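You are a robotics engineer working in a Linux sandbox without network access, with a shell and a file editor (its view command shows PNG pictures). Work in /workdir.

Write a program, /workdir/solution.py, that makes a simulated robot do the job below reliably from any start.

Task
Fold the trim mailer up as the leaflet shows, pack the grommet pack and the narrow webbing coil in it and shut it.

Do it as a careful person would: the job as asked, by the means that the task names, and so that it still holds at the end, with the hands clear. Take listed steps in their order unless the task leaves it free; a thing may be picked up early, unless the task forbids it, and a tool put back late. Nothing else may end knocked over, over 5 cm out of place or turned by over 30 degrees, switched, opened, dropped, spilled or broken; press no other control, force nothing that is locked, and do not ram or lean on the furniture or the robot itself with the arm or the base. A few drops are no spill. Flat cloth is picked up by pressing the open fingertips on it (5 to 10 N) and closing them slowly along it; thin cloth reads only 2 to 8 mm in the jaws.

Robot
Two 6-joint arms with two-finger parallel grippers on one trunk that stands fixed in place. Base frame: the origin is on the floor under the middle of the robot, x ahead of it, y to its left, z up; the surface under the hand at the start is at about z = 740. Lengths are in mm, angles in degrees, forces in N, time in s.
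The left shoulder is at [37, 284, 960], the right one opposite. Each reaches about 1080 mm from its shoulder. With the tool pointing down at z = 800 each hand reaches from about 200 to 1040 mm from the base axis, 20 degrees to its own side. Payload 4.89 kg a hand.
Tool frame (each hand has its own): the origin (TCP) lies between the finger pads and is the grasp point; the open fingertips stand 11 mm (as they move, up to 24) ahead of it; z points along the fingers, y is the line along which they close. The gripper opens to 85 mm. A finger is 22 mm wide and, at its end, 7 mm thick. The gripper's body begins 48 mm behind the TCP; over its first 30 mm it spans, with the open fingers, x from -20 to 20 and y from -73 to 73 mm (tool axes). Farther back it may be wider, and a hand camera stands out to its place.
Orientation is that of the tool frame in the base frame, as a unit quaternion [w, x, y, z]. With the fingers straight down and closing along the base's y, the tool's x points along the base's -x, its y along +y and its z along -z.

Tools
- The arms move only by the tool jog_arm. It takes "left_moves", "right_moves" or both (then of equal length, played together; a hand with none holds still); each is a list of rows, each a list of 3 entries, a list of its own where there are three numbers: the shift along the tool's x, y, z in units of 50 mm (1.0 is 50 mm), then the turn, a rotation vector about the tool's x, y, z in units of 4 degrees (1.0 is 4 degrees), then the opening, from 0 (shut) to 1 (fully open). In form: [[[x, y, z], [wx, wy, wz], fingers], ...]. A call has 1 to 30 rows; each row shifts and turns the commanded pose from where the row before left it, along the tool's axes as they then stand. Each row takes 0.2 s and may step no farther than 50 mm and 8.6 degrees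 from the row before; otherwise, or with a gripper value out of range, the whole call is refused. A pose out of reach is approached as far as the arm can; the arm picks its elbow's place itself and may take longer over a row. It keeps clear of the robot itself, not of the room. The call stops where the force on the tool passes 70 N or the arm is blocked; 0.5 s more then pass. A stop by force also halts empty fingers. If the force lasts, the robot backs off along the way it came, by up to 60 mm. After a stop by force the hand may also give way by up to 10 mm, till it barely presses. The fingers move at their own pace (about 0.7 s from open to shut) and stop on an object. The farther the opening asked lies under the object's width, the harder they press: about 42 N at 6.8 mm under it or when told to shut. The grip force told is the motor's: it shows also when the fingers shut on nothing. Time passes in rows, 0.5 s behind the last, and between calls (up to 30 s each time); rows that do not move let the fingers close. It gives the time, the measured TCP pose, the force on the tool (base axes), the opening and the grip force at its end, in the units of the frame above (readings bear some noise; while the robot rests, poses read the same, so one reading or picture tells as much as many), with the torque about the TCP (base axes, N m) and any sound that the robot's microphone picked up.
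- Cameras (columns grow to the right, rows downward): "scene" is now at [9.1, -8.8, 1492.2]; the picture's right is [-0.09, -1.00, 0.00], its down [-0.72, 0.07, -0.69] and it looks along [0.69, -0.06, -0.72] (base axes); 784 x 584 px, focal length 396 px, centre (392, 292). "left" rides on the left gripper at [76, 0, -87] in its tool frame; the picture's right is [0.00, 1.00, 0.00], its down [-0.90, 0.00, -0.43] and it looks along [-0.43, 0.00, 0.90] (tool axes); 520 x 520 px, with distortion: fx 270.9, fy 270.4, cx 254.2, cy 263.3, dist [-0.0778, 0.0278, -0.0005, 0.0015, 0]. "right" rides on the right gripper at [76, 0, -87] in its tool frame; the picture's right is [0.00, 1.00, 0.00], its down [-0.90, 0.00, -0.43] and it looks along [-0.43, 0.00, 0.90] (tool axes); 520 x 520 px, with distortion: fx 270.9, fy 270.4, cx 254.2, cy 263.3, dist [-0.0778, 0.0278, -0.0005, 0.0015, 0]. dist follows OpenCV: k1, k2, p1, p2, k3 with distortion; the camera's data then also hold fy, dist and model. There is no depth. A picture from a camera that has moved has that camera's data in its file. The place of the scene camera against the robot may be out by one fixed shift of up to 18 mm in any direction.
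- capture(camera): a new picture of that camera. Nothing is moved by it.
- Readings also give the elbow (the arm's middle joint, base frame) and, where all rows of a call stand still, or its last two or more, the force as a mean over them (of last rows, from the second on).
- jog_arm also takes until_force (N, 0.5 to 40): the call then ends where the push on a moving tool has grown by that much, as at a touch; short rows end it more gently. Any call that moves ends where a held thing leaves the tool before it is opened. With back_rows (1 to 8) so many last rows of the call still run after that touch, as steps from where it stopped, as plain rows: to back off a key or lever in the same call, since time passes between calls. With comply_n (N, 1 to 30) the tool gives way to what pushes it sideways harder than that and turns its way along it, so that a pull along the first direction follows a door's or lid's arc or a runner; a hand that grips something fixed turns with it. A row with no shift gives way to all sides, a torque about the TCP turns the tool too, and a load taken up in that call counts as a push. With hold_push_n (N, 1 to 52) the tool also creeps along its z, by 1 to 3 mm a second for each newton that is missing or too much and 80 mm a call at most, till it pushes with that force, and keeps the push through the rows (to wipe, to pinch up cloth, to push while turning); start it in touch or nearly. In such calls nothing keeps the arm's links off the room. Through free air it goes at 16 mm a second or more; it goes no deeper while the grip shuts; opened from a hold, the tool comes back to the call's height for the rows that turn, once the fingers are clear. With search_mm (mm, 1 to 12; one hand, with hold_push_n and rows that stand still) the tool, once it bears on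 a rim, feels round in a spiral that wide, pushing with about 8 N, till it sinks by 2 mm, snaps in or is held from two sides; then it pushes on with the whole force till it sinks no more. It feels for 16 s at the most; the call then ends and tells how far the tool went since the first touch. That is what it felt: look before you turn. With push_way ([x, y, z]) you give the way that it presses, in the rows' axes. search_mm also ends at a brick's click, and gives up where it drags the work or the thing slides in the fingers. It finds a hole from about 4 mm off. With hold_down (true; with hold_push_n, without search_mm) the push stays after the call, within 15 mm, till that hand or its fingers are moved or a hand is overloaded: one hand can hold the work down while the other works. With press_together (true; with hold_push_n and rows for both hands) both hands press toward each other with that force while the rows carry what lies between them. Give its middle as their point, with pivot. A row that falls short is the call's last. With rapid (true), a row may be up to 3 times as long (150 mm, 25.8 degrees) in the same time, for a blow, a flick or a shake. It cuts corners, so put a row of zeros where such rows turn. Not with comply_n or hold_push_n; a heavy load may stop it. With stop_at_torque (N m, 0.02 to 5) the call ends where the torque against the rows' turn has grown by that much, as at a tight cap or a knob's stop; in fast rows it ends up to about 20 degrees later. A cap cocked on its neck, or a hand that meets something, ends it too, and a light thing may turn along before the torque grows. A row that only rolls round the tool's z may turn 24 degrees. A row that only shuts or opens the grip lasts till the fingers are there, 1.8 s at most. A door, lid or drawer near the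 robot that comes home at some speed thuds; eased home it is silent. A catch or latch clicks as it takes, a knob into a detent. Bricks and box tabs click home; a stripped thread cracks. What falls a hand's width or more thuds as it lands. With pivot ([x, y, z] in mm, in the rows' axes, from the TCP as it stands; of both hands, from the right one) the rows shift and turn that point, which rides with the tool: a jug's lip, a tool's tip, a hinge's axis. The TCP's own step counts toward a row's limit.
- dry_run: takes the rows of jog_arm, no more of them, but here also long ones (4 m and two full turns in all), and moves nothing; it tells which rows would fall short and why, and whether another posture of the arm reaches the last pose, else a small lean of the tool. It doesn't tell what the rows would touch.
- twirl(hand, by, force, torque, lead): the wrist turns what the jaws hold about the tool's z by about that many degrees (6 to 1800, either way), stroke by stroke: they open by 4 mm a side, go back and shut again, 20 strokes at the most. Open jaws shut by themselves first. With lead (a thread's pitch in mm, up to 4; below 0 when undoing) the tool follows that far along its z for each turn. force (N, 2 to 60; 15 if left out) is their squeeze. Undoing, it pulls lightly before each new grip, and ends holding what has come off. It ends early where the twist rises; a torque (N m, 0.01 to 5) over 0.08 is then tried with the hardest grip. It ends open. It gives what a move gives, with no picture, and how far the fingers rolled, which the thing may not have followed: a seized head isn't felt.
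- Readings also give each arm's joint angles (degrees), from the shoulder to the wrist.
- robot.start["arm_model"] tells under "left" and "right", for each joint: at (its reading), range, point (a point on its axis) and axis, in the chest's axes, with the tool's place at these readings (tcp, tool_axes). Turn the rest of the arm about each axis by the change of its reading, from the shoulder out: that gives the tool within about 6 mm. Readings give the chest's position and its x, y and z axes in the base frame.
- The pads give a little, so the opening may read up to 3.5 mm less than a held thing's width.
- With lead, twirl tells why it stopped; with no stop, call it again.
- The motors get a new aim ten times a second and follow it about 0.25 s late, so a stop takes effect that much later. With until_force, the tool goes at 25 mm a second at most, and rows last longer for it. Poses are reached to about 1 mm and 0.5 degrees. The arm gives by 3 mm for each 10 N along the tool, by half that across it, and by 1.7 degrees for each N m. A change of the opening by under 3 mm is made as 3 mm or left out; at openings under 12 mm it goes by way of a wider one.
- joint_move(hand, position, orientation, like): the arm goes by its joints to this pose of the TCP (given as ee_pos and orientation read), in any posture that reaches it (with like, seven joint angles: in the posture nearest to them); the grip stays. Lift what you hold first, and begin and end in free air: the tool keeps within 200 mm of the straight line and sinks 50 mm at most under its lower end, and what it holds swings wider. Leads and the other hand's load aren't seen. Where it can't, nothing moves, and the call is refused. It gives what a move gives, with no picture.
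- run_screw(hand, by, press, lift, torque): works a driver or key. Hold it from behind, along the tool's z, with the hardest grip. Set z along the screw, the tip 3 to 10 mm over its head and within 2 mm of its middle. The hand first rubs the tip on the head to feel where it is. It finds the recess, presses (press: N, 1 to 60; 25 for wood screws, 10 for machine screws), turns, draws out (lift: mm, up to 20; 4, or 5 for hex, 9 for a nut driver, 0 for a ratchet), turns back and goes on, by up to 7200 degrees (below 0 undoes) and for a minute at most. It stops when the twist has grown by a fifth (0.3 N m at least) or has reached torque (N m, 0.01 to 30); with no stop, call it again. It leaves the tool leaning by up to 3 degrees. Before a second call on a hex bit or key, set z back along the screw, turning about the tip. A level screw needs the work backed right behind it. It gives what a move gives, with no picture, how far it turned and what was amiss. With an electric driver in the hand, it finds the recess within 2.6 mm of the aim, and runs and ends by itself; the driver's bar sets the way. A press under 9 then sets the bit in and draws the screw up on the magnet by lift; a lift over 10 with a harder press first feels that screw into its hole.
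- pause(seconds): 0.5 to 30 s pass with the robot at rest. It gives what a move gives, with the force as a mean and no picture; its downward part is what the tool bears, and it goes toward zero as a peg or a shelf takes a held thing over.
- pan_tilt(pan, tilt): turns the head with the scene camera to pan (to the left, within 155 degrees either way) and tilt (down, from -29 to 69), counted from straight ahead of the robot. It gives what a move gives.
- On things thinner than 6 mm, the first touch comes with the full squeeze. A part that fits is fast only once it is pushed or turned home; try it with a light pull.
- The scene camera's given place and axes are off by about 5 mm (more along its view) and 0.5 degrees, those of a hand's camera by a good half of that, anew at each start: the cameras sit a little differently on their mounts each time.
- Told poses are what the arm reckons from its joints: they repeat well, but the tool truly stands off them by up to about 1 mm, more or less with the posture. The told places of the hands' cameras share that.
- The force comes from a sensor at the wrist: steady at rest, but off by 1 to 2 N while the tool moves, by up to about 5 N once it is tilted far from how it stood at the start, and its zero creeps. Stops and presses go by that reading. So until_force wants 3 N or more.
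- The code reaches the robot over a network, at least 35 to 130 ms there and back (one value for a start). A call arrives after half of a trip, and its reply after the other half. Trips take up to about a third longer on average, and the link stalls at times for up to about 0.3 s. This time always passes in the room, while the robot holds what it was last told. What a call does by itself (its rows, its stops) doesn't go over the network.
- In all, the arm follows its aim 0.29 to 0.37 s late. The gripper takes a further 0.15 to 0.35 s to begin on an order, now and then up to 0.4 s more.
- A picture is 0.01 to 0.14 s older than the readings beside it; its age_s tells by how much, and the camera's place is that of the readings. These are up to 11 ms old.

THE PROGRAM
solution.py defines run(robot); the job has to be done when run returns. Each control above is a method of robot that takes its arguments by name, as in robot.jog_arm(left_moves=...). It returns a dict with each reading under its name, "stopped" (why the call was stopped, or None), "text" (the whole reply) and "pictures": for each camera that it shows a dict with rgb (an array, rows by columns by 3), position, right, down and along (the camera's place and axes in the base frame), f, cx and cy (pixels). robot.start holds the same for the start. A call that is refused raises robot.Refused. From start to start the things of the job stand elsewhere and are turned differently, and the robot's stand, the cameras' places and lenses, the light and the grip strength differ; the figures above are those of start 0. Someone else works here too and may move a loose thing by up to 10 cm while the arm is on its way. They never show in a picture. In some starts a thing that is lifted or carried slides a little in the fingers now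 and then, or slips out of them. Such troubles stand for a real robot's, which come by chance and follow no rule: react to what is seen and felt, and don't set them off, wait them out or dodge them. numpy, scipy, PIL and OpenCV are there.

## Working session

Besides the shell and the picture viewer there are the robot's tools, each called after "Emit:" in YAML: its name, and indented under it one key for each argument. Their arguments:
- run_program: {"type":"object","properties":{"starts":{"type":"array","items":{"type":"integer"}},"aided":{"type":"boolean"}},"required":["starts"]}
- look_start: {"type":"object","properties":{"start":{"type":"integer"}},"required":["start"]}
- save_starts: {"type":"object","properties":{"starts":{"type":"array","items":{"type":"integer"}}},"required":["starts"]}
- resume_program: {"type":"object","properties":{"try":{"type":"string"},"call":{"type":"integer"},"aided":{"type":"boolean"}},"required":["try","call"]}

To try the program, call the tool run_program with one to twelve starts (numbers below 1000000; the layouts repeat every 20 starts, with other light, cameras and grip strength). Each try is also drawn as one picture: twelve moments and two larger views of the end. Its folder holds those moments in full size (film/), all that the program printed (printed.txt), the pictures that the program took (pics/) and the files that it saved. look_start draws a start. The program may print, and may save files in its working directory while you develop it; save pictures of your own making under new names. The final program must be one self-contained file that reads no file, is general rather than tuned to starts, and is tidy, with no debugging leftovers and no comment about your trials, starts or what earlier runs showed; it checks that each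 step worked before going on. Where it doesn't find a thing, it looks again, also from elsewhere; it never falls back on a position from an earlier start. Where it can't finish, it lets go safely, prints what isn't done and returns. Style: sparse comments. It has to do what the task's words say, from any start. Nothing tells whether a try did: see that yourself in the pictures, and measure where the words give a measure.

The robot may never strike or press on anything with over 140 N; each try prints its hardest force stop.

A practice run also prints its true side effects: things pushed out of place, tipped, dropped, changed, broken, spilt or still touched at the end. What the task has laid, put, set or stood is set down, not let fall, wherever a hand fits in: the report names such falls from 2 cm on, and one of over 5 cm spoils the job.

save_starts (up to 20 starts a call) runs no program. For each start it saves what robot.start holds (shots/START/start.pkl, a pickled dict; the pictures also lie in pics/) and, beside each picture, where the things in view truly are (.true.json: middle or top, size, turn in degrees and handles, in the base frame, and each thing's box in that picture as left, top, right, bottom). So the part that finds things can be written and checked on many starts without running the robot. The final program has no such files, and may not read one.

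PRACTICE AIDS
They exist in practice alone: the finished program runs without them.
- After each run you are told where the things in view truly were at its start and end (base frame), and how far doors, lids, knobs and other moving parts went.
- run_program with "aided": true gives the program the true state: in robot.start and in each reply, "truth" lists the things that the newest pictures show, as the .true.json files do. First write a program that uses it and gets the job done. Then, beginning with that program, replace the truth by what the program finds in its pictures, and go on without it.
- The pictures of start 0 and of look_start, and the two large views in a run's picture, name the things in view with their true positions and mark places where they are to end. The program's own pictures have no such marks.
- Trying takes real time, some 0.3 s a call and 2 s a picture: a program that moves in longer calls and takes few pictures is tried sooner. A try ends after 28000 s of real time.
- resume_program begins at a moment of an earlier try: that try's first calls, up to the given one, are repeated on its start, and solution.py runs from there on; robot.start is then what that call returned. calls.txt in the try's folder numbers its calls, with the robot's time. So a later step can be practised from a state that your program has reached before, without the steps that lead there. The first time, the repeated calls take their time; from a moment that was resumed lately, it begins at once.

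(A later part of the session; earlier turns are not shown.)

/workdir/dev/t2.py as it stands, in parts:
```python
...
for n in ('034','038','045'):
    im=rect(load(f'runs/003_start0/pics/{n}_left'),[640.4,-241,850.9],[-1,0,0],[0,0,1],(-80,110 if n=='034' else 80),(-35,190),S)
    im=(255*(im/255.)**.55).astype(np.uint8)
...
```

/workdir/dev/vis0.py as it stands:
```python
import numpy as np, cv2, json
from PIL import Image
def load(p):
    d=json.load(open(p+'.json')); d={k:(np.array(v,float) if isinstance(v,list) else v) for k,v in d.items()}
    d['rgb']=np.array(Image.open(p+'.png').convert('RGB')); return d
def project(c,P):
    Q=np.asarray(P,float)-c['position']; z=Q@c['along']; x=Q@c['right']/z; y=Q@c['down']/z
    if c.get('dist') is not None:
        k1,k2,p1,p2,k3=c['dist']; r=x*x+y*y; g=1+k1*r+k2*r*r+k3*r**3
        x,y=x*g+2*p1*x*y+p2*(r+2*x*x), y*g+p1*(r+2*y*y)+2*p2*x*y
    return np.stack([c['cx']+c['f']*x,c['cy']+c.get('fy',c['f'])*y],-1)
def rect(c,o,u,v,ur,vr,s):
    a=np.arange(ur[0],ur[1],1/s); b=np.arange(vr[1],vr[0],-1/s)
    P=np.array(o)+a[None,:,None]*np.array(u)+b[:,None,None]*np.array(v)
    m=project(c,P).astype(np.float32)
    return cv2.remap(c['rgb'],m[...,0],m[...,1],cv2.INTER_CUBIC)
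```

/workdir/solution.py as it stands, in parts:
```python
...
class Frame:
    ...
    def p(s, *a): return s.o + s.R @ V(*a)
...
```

Emit:
run_program:
  starts: [5]
  aided: true

```text
start 5: the program ran to its end; ended at 156 s after 54 calls; force stops 0; side effects: to box is still touched; picture: runs/012_start5/film.png
truly, at the start (base frame, mm): trim mailer middle [690.0, 30.0, 741.0], turned -90.0 degrees; grommet pack middle [751.0, -246.0, 748.0], turned 20.0 degrees; trim mailer inside top [694.0, 30.0, 743.0], turned -90.0 degrees; narrow webbing coil middle [818.0, 324.0, 748.0], turned -70.0 degrees; trim mailer left inner wall middle [691.0, 216.0, 741.0], turned to 0.0 degrees (shut 90.0, open 0.0); trim mailer left front ear middle [606.0, 145.0, 741.0], turned to -0.0 degrees (shut 90.0, open 0.0); trim mailer left wall top middle [691.0, 185.0, 741.0], turned to 0.0 degrees (shut 90.0, open 0.0); trim mailer left outer wall middle [691.0, 152.0, 741.0], turned to -0.0 degrees (shut 90.0, open 0.0); trim mailer right front ear middle [606.0, -85.0, 741.0], turned to -0.0 degrees (shut 90.0, open 0.0); trim mailer right inner wall middle [689.0, -157.0, 741.0], turned to 0.0 degrees (shut 90.0, open 0.0); trim mailer right wall top middle [690.0, -125.0, 741.0], turned to 0.0 degrees (shut 90.0, open 0.0); trim mailer right outer wall middle [690.0, -93.0, 741.0], turned to -0.0 degrees (shut 90.0, open 0.0); trim mailer left back ear middle [775.0, 144.0, 741.0], turned to 0.0 degrees (shut 90.0, open 0.0); trim mailer front wall middle [605.0, 30.0, 741.0], turned to 0.0 degrees (shut 90.0, open 0.0); trim mailer right back ear middle [774.0, -85.0, 741.0], turned to 0.0 degrees (shut 90.0, open 0.0); trim mailer back wall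 middle [776.0, 29.0, 741.0], turned to -0.0 degrees (shut 90.0, open 0.0)
truly, at the end (base frame, mm): trim mailer middle [696.0, 29.0, 741.0], turned -89.0 degrees; grommet pack middle [751.0, -246.0, 748.0], turned 20.0 degrees; trim mailer inside top [700.0, 29.0, 743.0], turned -89.0 degrees; narrow webbing coil middle [818.0, 324.0, 748.0], turned -70.0 degrees; trim mailer right front ear middle [627.0, -83.0, 769.0], turned to -37.2 degrees (shut 90.0, open 0.0); trim mailer back wall middle [782.0, 31.0, 742.0], turned to 0.1 degrees (shut 90.0, open 0.0); trim mailer front wall middle [640.0, 28.0, 770.0], turned to 89.8 degrees (shut 90.0, open 0.0); trim mailer left outer wall middle [693.0, 151.0, 742.0], turned to 0.2 degrees (shut 90.0, open 0.0); trim mailer left back ear middle [777.0, 146.0, 742.0], turned to 0.1 degrees (shut 90.0, open 0.0); trim mailer right outer wall middle [699.0, -94.0, 742.0], turned to 0.1 degrees (shut 90.0, open 0.0); trim mailer left front ear middle [622.0, 137.0, 769.0], turned to -37.2 degrees (shut 90.0, open 0.0); trim mailer left wall top middle [692.0, 184.0, 742.0], turned to -0.0 degrees (shut 90.0, open 0.0); trim mailer lid middle [865.0, 33.0, 742.0], turned to -0.1 degrees (shut 90.0, open 0.0); trim mailer right wall top middle [700.0, -126.0, 742.0], turned to -0.1 degrees (shut 90.0, open 0.0); trim mailer right back ear middle [783.0, -84.0, 742.0], turned to 0.1 degrees (shut 90.0, open 0.0); trim mailer left lid wing middle [864.0, 136.0, 742.0], turned to -0.0 degrees (shut 90.0, open 0.0)
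truly, parts that move: trim mailer left inner wall turns from 90 (shut) to 0 (open) degrees: 0 at the start, 0 to 0 on the way, -0 at the end; trim mailer left front ear turns from 90 (shut) to 0 (open) degrees: -0 at the start, -77.5 to -0 on the way, -37.2 at the end; trim mailer left wall top turns from 90 (shut) to 0 (open) degrees: 0 at the start, 0 to 0 on the way, -0 at the end; trim mailer left outer wall turns from 90 (shut) to 0 (open) degrees: -0 at the start, -0 to 0.4 on the way, 0.2 at the end; trim mailer right front ear turns from 90 (shut) to 0 (open) degrees: -0 at the start, -77.5 to -0 on the way, -37.2 at the end; trim mailer right inner wall turns from 90 (shut) to 0 (open) degrees: 0 at the start, 0 to 0 on the way, -0 at the end; trim mailer right wall top turns from 90 (shut) to 0 (open) degrees: 0 at the start, -0.1 to 0 on the way, -0.1 at the end; trim mailer right outer wall turns from 90 (shut) to 0 (open) degrees: -0 at the start, -0 to 0.2 on the way, 0.1 at the end
up [-98.1  30.5] [-11.1   1.6] 30.9
off [-119.6   30. ] [ 0.6 -0.2] 9.6
under [-111.    5.] [-0.8  0.4] 9.6
48 [-91.7  36.8] [-5.6  0.1] 47.7
off [-134.3   47.2] [-0.3  0. ] 19.4
under [-108.6   10.7] [-10.7   3. ] 20.6
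c65 [-76.9  41. ] [-2.7 -3.5] 67.0
c25 [-97.7  18.9] [-1.2  0.3] 36.9
c95 [-54.9  46.7] [-4.9 -0.9] 91.2
c40 [-91.8  29.7] [0.2 0.5] 48.0
c115 [-39.1  44.4] [-3.6  3.5] 109.6
c50 [-86.8  34.9] [-0.1  0.5] 55.0
c135 [-26.2  35.7] [-0.3  4. ] 130.3
c55 [-83.5  37.7] [0.4 0.7] 65.5
c135 [-26.1  35.6] [-2.3  3.5] 130.6
waited [-26.   35.4] [-2.   3.1] 130.8
c55 [-83.3  37.6] [0.5 1.1] 77.6
c135 [-26.4  35.5] [-1.7  3.1] 130.2
c55 [-83.1  37.8] [-0.2  0.4] 77.6
c150 [-20.7  29.9] [-8.6 10.7] 141.0
c65 [-76.7  42.1] [-0.3  1.4] 79.9
c160 [-18.9  27.3] [-14.7  19.5] 145.7
c70 [-73.2  43.1] [0.4 0.7] 82.4
c170 [-16.8  23.6] [-14.8  27.6] 151.8
c70 [-73.3  43.8] [0.6 0.8] 86.1
c176 [-15.1  18.5] [-13.6  27.3] 161.1
c70 [-73.2  43.8] [0.3 0.8] 89.9
waited [-73.2  43.7] [0.6 0.7] 89.8
```

```bash
cd /workdir
ls -l --time-style=full-iso runs/012_start5 | head -4; ls -l --time-style=full-iso solution.py; cat > dev/t3.py <<'EOF'
import json,numpy as np,collections
A=collections.defaultdict(list)
for s in range(20):
    T={}
    for c in ['scene','left','right']:
        for t in json.load(open(f'shots/{s}/pics/000_{c}.true.json'))['things']: T[t['name'].replace('trim mailer ','')]=t
    o=np.array(T['trim mailer']['centre'][:2])
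    if 'left inner wall' in T and 'right inner wall' in T:
        u=np.array(T['right inner wall']['centre'][:2])-T['left inner wall']['centre'][:2]; u/=np.linalg.norm(u)
    else: continue
    v=np.array([-u[1],u[0]])
    for n,t in T.items():
        if 'pivot' in t:
            k=n.replace('left ','').replace('right ','')
            f=lambda p:[abs((np.array(p[:2])-o)@u),(np.array(p[:2])-o)@v]
            A[k].append(f(t['pivot'])+f(t['centre']))
for k,a in A.items(): print(k,len(a),np.round(np.mean(a,0),2))
EOF
python3 dev/t3.py
cat > dev/t1.py <<'EOF'
import sys; sys.path.insert(0,'dev')
from vis0 import *
a=np.radians(-82); u=[np.cos(a),np.sin(a),0]; v=[-np.sin(a),np.cos(a),0]
S=6
def R(n,ur,vr):
    c=load('runs/003_start0/pics/'+n); c['position']=c['position']-c['along']*-6.5
    im=rect(c,[695,-43,742.6],u,v,ur,vr,S)
    for x in range(ur[0],ur[1],10):
        if x%20==0: cv2.putText(im,str(x),(int((x-ur[0])*S)-12,14),0,.4,(255,255,255))
        for y in range(vr[0],vr[1],10):
            cv2.circle(im,(int((x-ur[0])*S),int((vr[1]-y)*S)),1,(255,0,0),-1)
            if x==ur[0] and y%20==0: cv2.putText(im,str(y),(2,int((vr[1]-y)*S)+4),0,.4,(255,255,255))
    return im
Image.fromarray(np.hstack([R('006_right',(60,230),(-120,70)),R('015_right',(50,150),(50,240))])).save('z.png')
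EOF
python3 dev/t1.py
```

```text
total 1544
-rw-r--r-- 1 agent agent     962 1970-01-01 00:00:00.000000000 +0000 calls.txt
drwxr-xr-x 2 agent agent    4096 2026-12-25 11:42:57.623543518 +0000 film
-rw-r--r-- 1 agent agent 1553001 1970-01-01 00:00:00.000000000 +0000 film.png
-rw-r--r-- 1 agent agent 6667 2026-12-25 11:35:55.524067267 +0000 solution.py
inner wall 22 [ 1.5811e+02 -1.0000e-02  1.8664e+02  0.0000e+00]
front ear 20 [ 89.86 -86.2  114.77 -84.03]
wall top 21 [1.5134e+02 1.3000e-01 1.5478e+02 2.0000e-01]
outer wall 20 [9.3430e+01 1.2000e-01 1.2245e+02 1.0000e-01]
back ear 19 [ 89.88  86.45 114.77  84.27]
front wall 10 [  0.29 -56.3    0.29 -85.2 ]
back wall 7 [ 0.32 56.51  0.35 85.79]
lid wing 9 [ 81.91 167.73 103.04 170.47]
lid 2 [  0.4  113.87   0.53 169.07]
tuck flap 2 [2.0000e-02 2.2383e+02 6.7000e-01 2.4934e+02]
```

View /workdir/z.png

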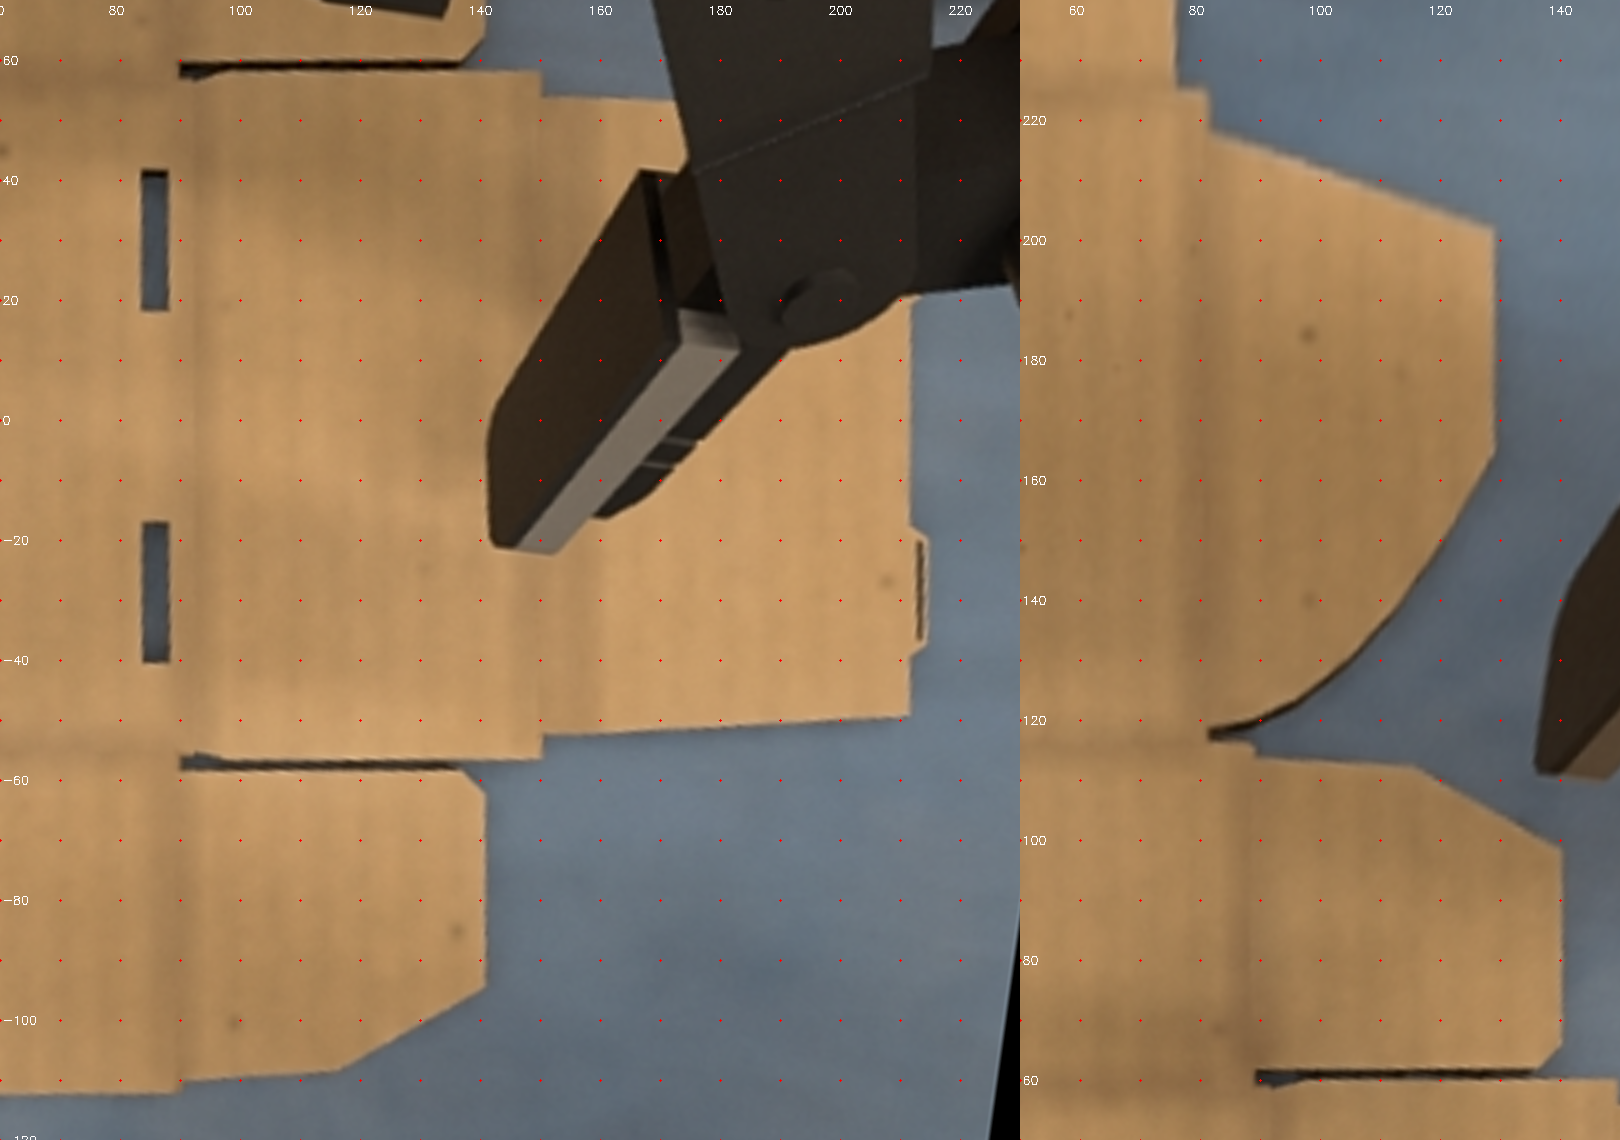

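```bash
cd /workdir; for d in runs/*; do echo $d $(stat -c %y $d/film | cut -c12-19) $(tail -1 $d/calls.txt); done
```

```text
runs/002_start0 10:52:19 14 16.5 s capture
runs/003_start0 10:54:47 38 45.3 s capture
runs/004_start5 11:00:59 42 96.4 s pause
runs/005_start5 11:05:31 30 83.2 s pause
runs/006_start5 11:08:47 29 46.5 s jog_arm
runs/007_start5 11:11:52 27 41.7 s jog_arm
runs/008_start5 11:15:44 57 61.2 s jog_arm
runs/009_start5 11:18:38 29 32.4 s jog_arm
runs/010_start5 11:25:30 94 159.4 s pause
runs/011_start5 11:34:20 94 156.3 s pause
runs/012_start5 11:42:57 54 156.2 s pause
```

```bash
cd /workdir
cat > dev/t4.py <<'EOF'
import sys; sys.path.insert(0,'dev')
from vis0 import *
S=.26; rows=[]
ims=[]
for s in range(20):
    im=rect(load(f'shots/{s}/pics/000_scene'),[0,0,740],[0,-1,0],[1,0,0],(-750,750),(400,1300),S)
    for x in range(500,1300,100):
        for y in range(-700,701,100): cv2.circle(im,(int((750-y)*S),int((1300-x)*S)),2 if y==0 and x%500==0 else 0,(255,0,0),-1)
    cv2.putText(im,str(s),(5,20),0,.6,(255,255,0),2); ims.append(im)
Image.fromarray(np.vstack([np.hstack(ims[i:i+4]) for i in range(0,20,4)])).save('z.png')
EOF
python3 dev/t4.py
```

```text
(no output)
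```

View /workdir/z.png

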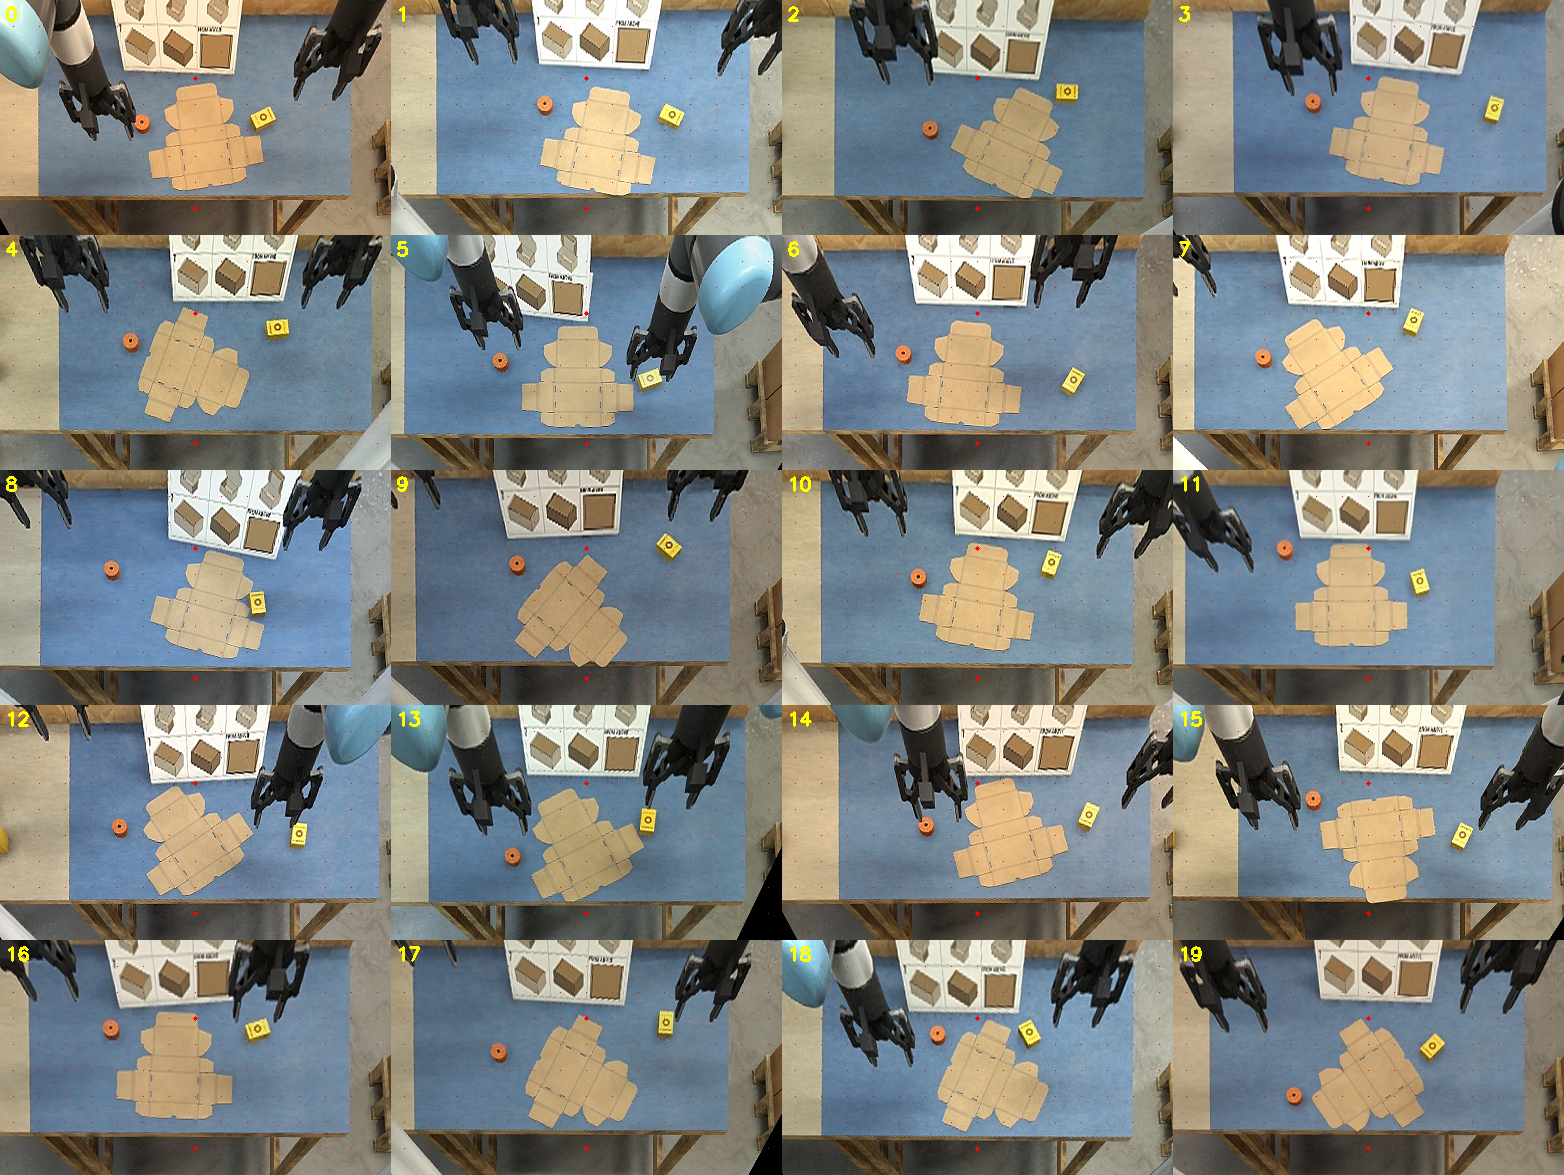

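```bash
cd /workdir; mkdir -p src; cat > src/a_geom.py <<'EOF'
"""Folds a roll-end mailer from its flat blank, packs two articles in it and shuts it."""
import cv2
import numpy as np
from scipy.optimize import least_squares
from scipy.spatial.transform import Rotation

LEFT, RIGHT = -1, 1
UP = np.array([0., 0., 1.])
OPEN = 85.
CARD = 2.8


class Failure(Exception):
    pass


def vec(*a):
    return np.array(a, float)


def unit(a):
    a = np.asarray(a, float)
    return a / np.linalg.norm(a)


def sind(a):
    return np.sin(np.radians(a))


def cosd(a):
    return np.cos(np.radians(a))


def wrap(a, period=360.):
    return (a + period / 2) % period - period / 2


def spin(axis, angle):
    return Rotation.from_rotvec(unit(axis) * np.radians(angle)).as_matrix()


def turn_between(a, b):
    return Rotation.from_matrix(a.T @ b).as_rotvec()


def heading(angle):
    return vec(cosd(angle), sind(angle), 0)


def attitude(lean=(1, 0), tilt=0., camera=(0, -1)):
    """Tool axes, the wrist leaning by tilt toward lean and the camera on the side named."""
    upright = np.column_stack([unit([*camera, 0]), np.cross(-UP, unit([*camera, 0])), -UP])
    return spin(np.cross(UP, [*lean, 0]), tilt) @ upright


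def tip_reach(gap):
    """How far the fingertips stand ahead of the TCP."""
    return np.sqrt(57.5 ** 2 - (gap / 2 - 5.7) ** 2) - 33.


class Frame:
    """A place on the bench. For the mailer: u to the right, v toward the lid, z up from the bench."""

    def __init__(self, origin, yaw):
        self.origin, self.yaw = np.array(origin, float), wrap(yaw)
        self.axes = spin(UP, yaw)

    def point(self, p):
        return self.origin + np.asarray(p, float) @ self.axes.T

    def local(self, p):
        return (np.asarray(p, float) - self.origin) @ self.axes


# The die cut: each panel's parent, a point and the way of its crease, and its outline.
WALL_V, LID_V, TUCK_V = 56.4, 114., 223.8
OUTER_U, TOP_U, INNER_U, END_U, EAR_U, WING_U = 93.4, 151.3, 158.1, 212., 89.9, 81.9


def mirrored(half):
    return half + [(-u, v) for u, v in half[::-1]]


def die_cut():
    panels = {
        'base': (None, None, None, mirrored([(OUTER_U, -WALL_V), (OUTER_U, WALL_V)])),
        'front': ('base', (0, -WALL_V), (-1, 0), mirrored(
            [(EAR_U, -WALL_V), (EAR_U, -113), (10.5, -113), (9, -107.5), (4.5, -103.5)])),
        'back': ('base', (0, WALL_V), (1, 0), mirrored([(EAR_U, WALL_V), (EAR_U, LID_V)])),
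        'lid': ('back', (0, LID_V), (1, 0), mirrored([(WING_U, LID_V), (WING_U, TUCK_V)])),
        'tuck': ('lid', (0, TUCK_V), (1, 0), mirrored(
            [(76.5, TUCK_V), (76.5, 254), (74, 264), (66, 272), (56, 275)])),
    }
    ear = [(EAR_U, 59), (137, 59), (141, 63), (141, 95.5), (116, 109), (EAR_U, 111)]
    for s in (LEFT, RIGHT):
        def add(name, parent, u, outline):
            panels[name, s] = (parent, (s * u, 0), (0, -s), [(s * a, b) for a, b in outline])
        add('front ear', 'front', EAR_U, [(u, -v) for u, v in ear])
        add('back ear', 'back', EAR_U, ear)
        add('outer', 'base', OUTER_U, [(OUTER_U, -57), (TOP_U, -57), (TOP_U, 57), (OUTER_U, 57)])
        add('top', ('outer', s), TOP_U, [(TOP_U, -53), (INNER_U, -53), (INNER_U, 53), (TOP_U, 53)])
        add('inner', ('top', s), INNER_U, [
            (INNER_U, -53), (END_U, -49.8), (END_U, -40), (215, -38), (215, -21), (END_U, -19),
            (END_U, 19), (215, 21), (215, 38), (END_U, 40), (END_U, 49.8), (INNER_U, 53)])
        add('wing', 'lid', WING_U, [(WING_U, 116.5), (89, 118), (97, 123), (107, 133), (118, 147),
                                    (129.5, 164), (129.5, 200), (WING_U, 216.5)])
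    return panels


PANELS = die_cut()


def fold(angles):
    """For each panel the turn and shift that take its flat place to its folded one."""
    placed = {}
    for name, (parent, point, way, _) in PANELS.items():
        if parent is None:
            placed[name] = np.eye(3), vec(0, 0, CARD / 2)
            continue
        rot, shift = placed[parent]
        bend, point = spin([*way, 0], angles.get(name, 0.)), vec(*point, 0)
        placed[name] = rot @ bend, shift + rot @ (point - bend @ point)
    return placed


def outlines(angles):
    return {name: np.pad(PANELS[name][3], ((0, 0), (0, 1))) @ rot.T + shift
            for name, (rot, shift) in fold(angles).items()}

EOF
cat > dev/model.py <<'EOF'
import sys,pickle,json
exec(open('/workdir/src/a_geom.py').read())
from scipy.spatial import cKDTree
from PIL import Image
np.set_printoptions(suppress=True,linewidth=160)
AM=pickle.load(open('/workdir/shots/0/start.pkl','rb'))['arm_model']
NAME={LEFT:'left',RIGHT:'right'}
def fk(s,q):
    m=AM[NAME[s]]; R=np.eye(3); t=np.zeros(3); pts=[]; axs=[]
    for i in range(7):
        if i==2: continue
        p=np.array(m['point'][i]); a=np.array(m['axis'][i]); pts.append(R@p+t+[0,0,960]); axs.append(R@a)
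        B=spin(a,q[i]-m['at'][i]); t=t+R@(p-B@p); R=R@B
    return R@np.array(m['tcp'])+t+[0,0,960], R@np.array(m['tool_axes']).T, pts, axs
def ik(s,p,R,q0=None):
    m=AM[NAME[s]]; q=np.array(m['at'] if q0 is None else q0,float); idx=[0,1,3,4,5,6]; rg=np.array(m['range'])
    for it in range(120):
        P,Q,pts,axs=fk(s,q); e=np.r_[p-P,200*Rotation.from_matrix(R@Q.T).as_rotvec()]
        if np.linalg.norm(e)<.2: break
        J=np.array([np.r_[np.cross(a,P-o),200*a] for o,a in zip(pts,axs)]).T
        e=e*min(1,40/np.linalg.norm(e))
        q[idx]+=np.degrees(np.linalg.solve(J.T@J+25*np.eye(6),J.T@e)); q=np.clip(q,rg[:,0],rg[:,1])
    return q,np.linalg.norm(e)
def prism(poly,hx,x0=0):
    return np.array([(x0+sx*hx,y,z) for sx in(-1,1) for y,z in poly],float)
def cyl(r,z0,z1): return np.array([(r*cosd(a),r*sind(a),z) for z in(z0,z1) for a in range(0,360,30)])
def bar(a,b,r):
    a,b=np.array(a,float),np.array(b,float); d=unit(b-a); n=np.array([-d[1],d[0]])
    return [a-d*r*.7+n*r*.7,a+n*r,b+n*r,b+d*r*.7+n*r*.7,b+d*r*.7-n*r*.7,b-n*r,a-n*r,a-d*r*.7-n*r*.7]
def parts(gap):
    T=tip_reach(gap); g=gap/2; P={}
    ph=np.arcsin((g-5.7)/57.5); d=np.arcsin(37/57.5)-ph
    k=np.array([30.6,-83.5])+np.array([[np.cos(d),-np.sin(d)],[np.sin(d),np.cos(d)]])@[31.5,-4.1]
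    for s in(-1,1):
        f=lambda L:[(s*y,z) for y,z in L]
        P['pad',s]=prism(f([(g,T),(g+7,T),(g+7,T-38),(g,T-38)]),11)
        P['backing',s]=prism(f([(g+7,T-7),(g+12.5,T-7),(g+12.5,T-40),(g+7,T-40)]),7.5)
        P['follower',s]=prism(f([(g+2,T-38),(g+13,T-39),(g+30,T-46),(g+32,T-53),(g+2,T-53)]),13.5)
        P['coupler',s]=prism(f(bar((g+26,T-51),k+[1,-3],6.5)),13.5)
        P['link',s]=prism(f(bar((g+7.5,T-45),(13.2,-77.5),6)),19.5)
    P['palm']=prism([(-22,-52),(22,-52),(42,-85),(37,-100),(-37,-100),(-42,-85)],15)
    P['body']=cyl(38,-100,-215)
    P['block']=prism([(-20,-85),(20,-85),(20,-128),(-20,-128)],14,-42)
    P['camera']=np.array([(x,y,z) for y in(-20,20) for x,z in((65,-96),(88,-85),(102,-112),(80,-123),(37,-130),(37,-118))],float)
    return P
from scipy.spatial import ConvexHull
_c={}
def cloud(gap):
    gap=round(gap)
    if gap not in _c:
        o={}
        for n,V in parts(gap).items():
            H=ConvexHull(V); L=[]; st=2 if n[0] in('pad','backing') else 4
            for a,b,c in V[H.simplices]:
                m=int(max(np.linalg.norm(b-a),np.linalg.norm(c-a))/st)+1
                i,j=np.meshgrid(range(m+1),range(m+1)); k=i+j<=m
                L.append(a+np.outer(i[k]/m,b-a)+np.outer(j[k]/m,c-a))
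            L=np.vstack(L); o[n]=L[np.unique(np.round(L/st*2),axis=0,return_index=True)[1]]
        _c[gap]=o
    return _c[gap]
def pdist(P,poly):
    poly=np.array(poly,float); a=poly; b=np.roll(poly,-1,0); d=b-a
    w=P[:,None,:2]-a; t=np.clip((w*d).sum(-1)/(d*d).sum(-1),0,1); e=np.linalg.norm(w-t[...,None]*d,axis=-1).min(1)
    with np.errstate(all='ignore'):
        ins=(((a[:,1]>P[:,1:2])!=(b[:,1]>P[:,1:2]))&(P[:,:1]<a[:,0]+(P[:,1:2]-a[:,1])*d[:,0]/d[:,1])).sum(1)%2==1
    e[ins]=0; return np.hypot(e,P[:,2])-CARD/2
def tcp(tip,R,gap,finger=0): return np.array(tip,float)-R@[0,finger*gap/2,tip_reach(gap)]
def nm(n): return n if isinstance(n,str) else n[0]+'LR'[n[1]>0]
def arm_caps(s,q):
    P,Q,pts,axs=fk(s,q); z=Q[:,2]
    sh=pts[1]; el=pts[2]; w1=pts[3]; w2=pts[4]; w3=pts[5]
    return [(sh,el+(sh-el)@axs[1]*axs[1],60),(el,w1,45),(w1,w2,45),(w2,w3,45),(w3+(w3-P)*.15,P-z*100,42)]
def segd(a,b,c,d):
    t=np.linspace(0,1,25)[:,None]; return cKDTree(a+t*(b-a)).query(c+t*(d-c))[0].min()
M0=Frame([632,0,740],-90)
def chk(tag,angles,hands,M=M0,lim=12,q0=None):
    pl=fold(angles); out=[]; W={}; Q={}
    for s,(p,R,gap) in hands.items():
        C={n:V@R.T+p for n,V in cloud(gap).items()}; W[s]=np.vstack(list(C.values())); L=[]
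        for pn,(r,t) in pl.items():
            best=min((pdist((V-t)@r,PANELS[pn][3]).min(),nm(n)) for n,V in C.items())
            if best[0]<lim: L.append('%s:%s %.0f'%(nm(pn),best[1],best[0]))
        low=min((V[:,2].min(),nm(n)) for n,V in C.items() if n[0] not in('pad','backing'))
        Q[s],e=ik(s,M.point(p),M.axes@R)
        out.append('%s[%s] low %s %.0f q%s%s'%('LR'[s>0],', '.join(L),low[1],low[0],np.round(Q[s][[0,3,4,5,6]]).astype(int).tolist(),' UNREACH' if e>1 else ''))
    if len(W)==2:
        d=min(segd(a,b,c,d)-r1-r2 for a,b,r1 in arm_caps(LEFT,Q[LEFT]) for c,d,r2 in arm_caps(RIGHT,Q[RIGHT]))
        out.append('hands %.0f arms %.0f'%(cKDTree(W[LEFT]).query(W[RIGHT][::3])[0].min(),d))
    print(tag,' | '.join(out))
def draw(angles,hands,az=-60,el=25,S=1.3,size=(520,420),c=(0,20,80)):
    f=-vec(cosd(el)*cosd(az),cosd(el)*sind(az),sind(el)); r=unit(np.cross(f,UP)); d=np.cross(f,r)
    img=np.full((size[1],size[0],3),235,np.uint8); Z=np.full(img.shape[:2],1e9)
    def face(V,col):
        n=np.cross(V[1]-V[0],V[-1]-V[0])
        if len(V)>3: n=np.cross(V-V.mean(0),np.roll(V,-1,0)-V.mean(0)).sum(0)
        if np.linalg.norm(n)<1e-6: return
        n=unit(n); Pp=np.c_[(V-c)@r*S+size[0]/2,(V-c)@d*S+size[1]/2]
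        m=np.zeros(img.shape[:2],np.uint8); cv2.fillPoly(m,[np.round(Pp).astype(np.int32)],1)
        if len(V)>3: cv2.polylines(m,[np.round(Pp).astype(np.int32)],True,2)
        y,x=np.nonzero(m)
        if abs(n@f)<.02 or not len(x): return
        z=((V[0]-c)@n-(x-size[0]/2)/S*(r@n)-(y-size[1]/2)/S*(d@n))/(f@n); k=z<Z[y,x]; y,x=y[k],x[k]
        Z[y,x]=z[k]; img[y,x]=np.outer(np.where(m[y,x]==2,.4,1),np.array(col)*(.55+.45*abs(n@unit([.3,-.5,.8]))))
    for V in outlines(angles).values(): face(V,(225,175,110))
    for s,(p,R,gap) in hands.items():
        for n,V in parts(gap).items():
            V=V@R.T+p
            for t in ConvexHull(V).simplices: face(V[t],(230,60,60) if n[0]=='pad' else (90,110,150) if s>0 else (100,140,100))
    return img
def sheet(ims,n=3,path='/workdir/z.png'):
    ims=list(ims)
    while len(ims)%n: ims.append(np.zeros_like(ims[0]))
    Image.fromarray(np.vstack([np.hstack(ims[i:i+n]) for i in range(0,len(ims),n)])).save(path)
def H(tip,R,gap=0,finger=0): return (tcp(tip,R,gap,finger),R,gap)
EOF
cat > dev/p1.py <<'EOF'
exec(open('/workdir/dev/model.py').read())
ims=[]
def show(tag,A,h,**k): chk(tag,A,h); ims.append(draw(A,h,**k))
n=(.33,.94)
hold=H((-20,-30,7),attitude((-.5,-.87),48,(-.87,.5)))
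hold=H((0,-30,10),attitude((0,-1),42,(0,-1)),60)
for cam in((.94,-.33),(-.94,.33)):
    R=attitude(n,12,cam); f=np.sign(R[1,1])
    chk('pry',{}, {LEFT:hold,RIGHT:H((111,207.5,1.5),R,85,f)})
R=attitude(n,12,(.94,-.33)); f=np.sign(R[1,1])
show('pry30',{'back':30}, {LEFT:hold,RIGHT:H((111,56.4+151*cosd(30),1.5+151*sind(30)),R,85,f)},az=-10)
R=attitude((1,0),55,(0,-1))
for a in(15,50,90,132):
    p=vec(112,56.4+125*cosd(a)+12*sind(a),1.4+125*sind(a)-12*cosd(a))
    show('back%d'%a,{'back':a},{LEFT:hold,RIGHT:H(p,R)},az=-10)
for hold in(H((-20,-30,7),attitude((-.5,-.87),50,(-.87,.5))),H((-20,-30,7),attitude((-.5,-.87),50,(.87,-.5))),H((0,-30,7),attitude((0,-1),48,(0,-1))),H((-50,-25,7),attitude((-.8,-.6),52,(.6,-.8)))):
    chk('h',{'back':132},{LEFT:hold},lim=30)
sheet(ims)
EOF
time python3 dev/p1.py
```

```text
pry L[base:padL -0] low linkL 26 q[35, 110, 194, 113, 27] | R[wingR:padL -0] low followerL 37 q[12, 50, 102, 84, -59] | hands 147 arms 231
pry L[base:padL -0] low linkL 26 q[35, 110, 194, 113, 27] | R[wingR:padR -0] low followerR 37 q[12, 50, 102, 84, 121] | hands 147 arms 231
pry30 L[base:padL -0] low linkL 26 q[35, 110, 194, 113, 27] | R[wingR:padL -0] low followerL 112 q[12, 53, 97, 84, -59] | hands 153 arms 230
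back15 L[base:padL -0] low linkL 26 q[35, 110, 194, 113, 27] | R[wingR:padR -1] low couplerL 22 q[-3, 75, 128, 35, -6] | hands 201 arms 276
back50 L[base:padL -0] low linkL 26 q[35, 110, 194, 113, 27] | R[wingR:backingR -1] low couplerL 89 q[-4, 83, 126, 35, -6] | hands 189 arms 255
back90 L[base:padL -0] low linkL 26 q[35, 110, 194, 113, 27] | R[wingR:padR -0] low couplerL 126 q[-4, 98, 129, 35, -7] | hands 140 arms 211
back132 L[base:padL -0, lid:block 1, tuck:block 1] low linkL 26 q[35, 110, 194, 113, 27] | R[wingR:padL -1] low couplerL 102 q[-5, 114, 138, 35, -8] | hands 68 arms 160
h L[base:padL -1, front:backingL 7, lid:couplerR 2, tuck:couplerR 10, front earL:couplerL 14, wingL:camera 15] low couplerL 13 q[23, 121, 221, 85, -95]
h L[base:padR -1, front:backingR 7, lid:couplerL 2, tuck:couplerL 10, front earL:couplerR 14, wingL:block 27] low couplerR 13 q[23, 121, 221, 85, 85]
h L[base:padL -1, front:padL 9, lid:block 17, tuck:block 15] low camera 15 q[36, 111, 203, 116, 26]
h L[base:backingR -1, front:couplerR 9, lid:couplerL -1, tuck:couplerL 12, front earL:couplerR 9, outerL:couplerR 9, topL:couplerR 26, innerL:couplerR 30, wingL:couplerL -1] low couplerR 11 q[9, 123, 216, 57, 59]
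real	0m11.104s
user	0m10.426s
sys	0m0.345s
```

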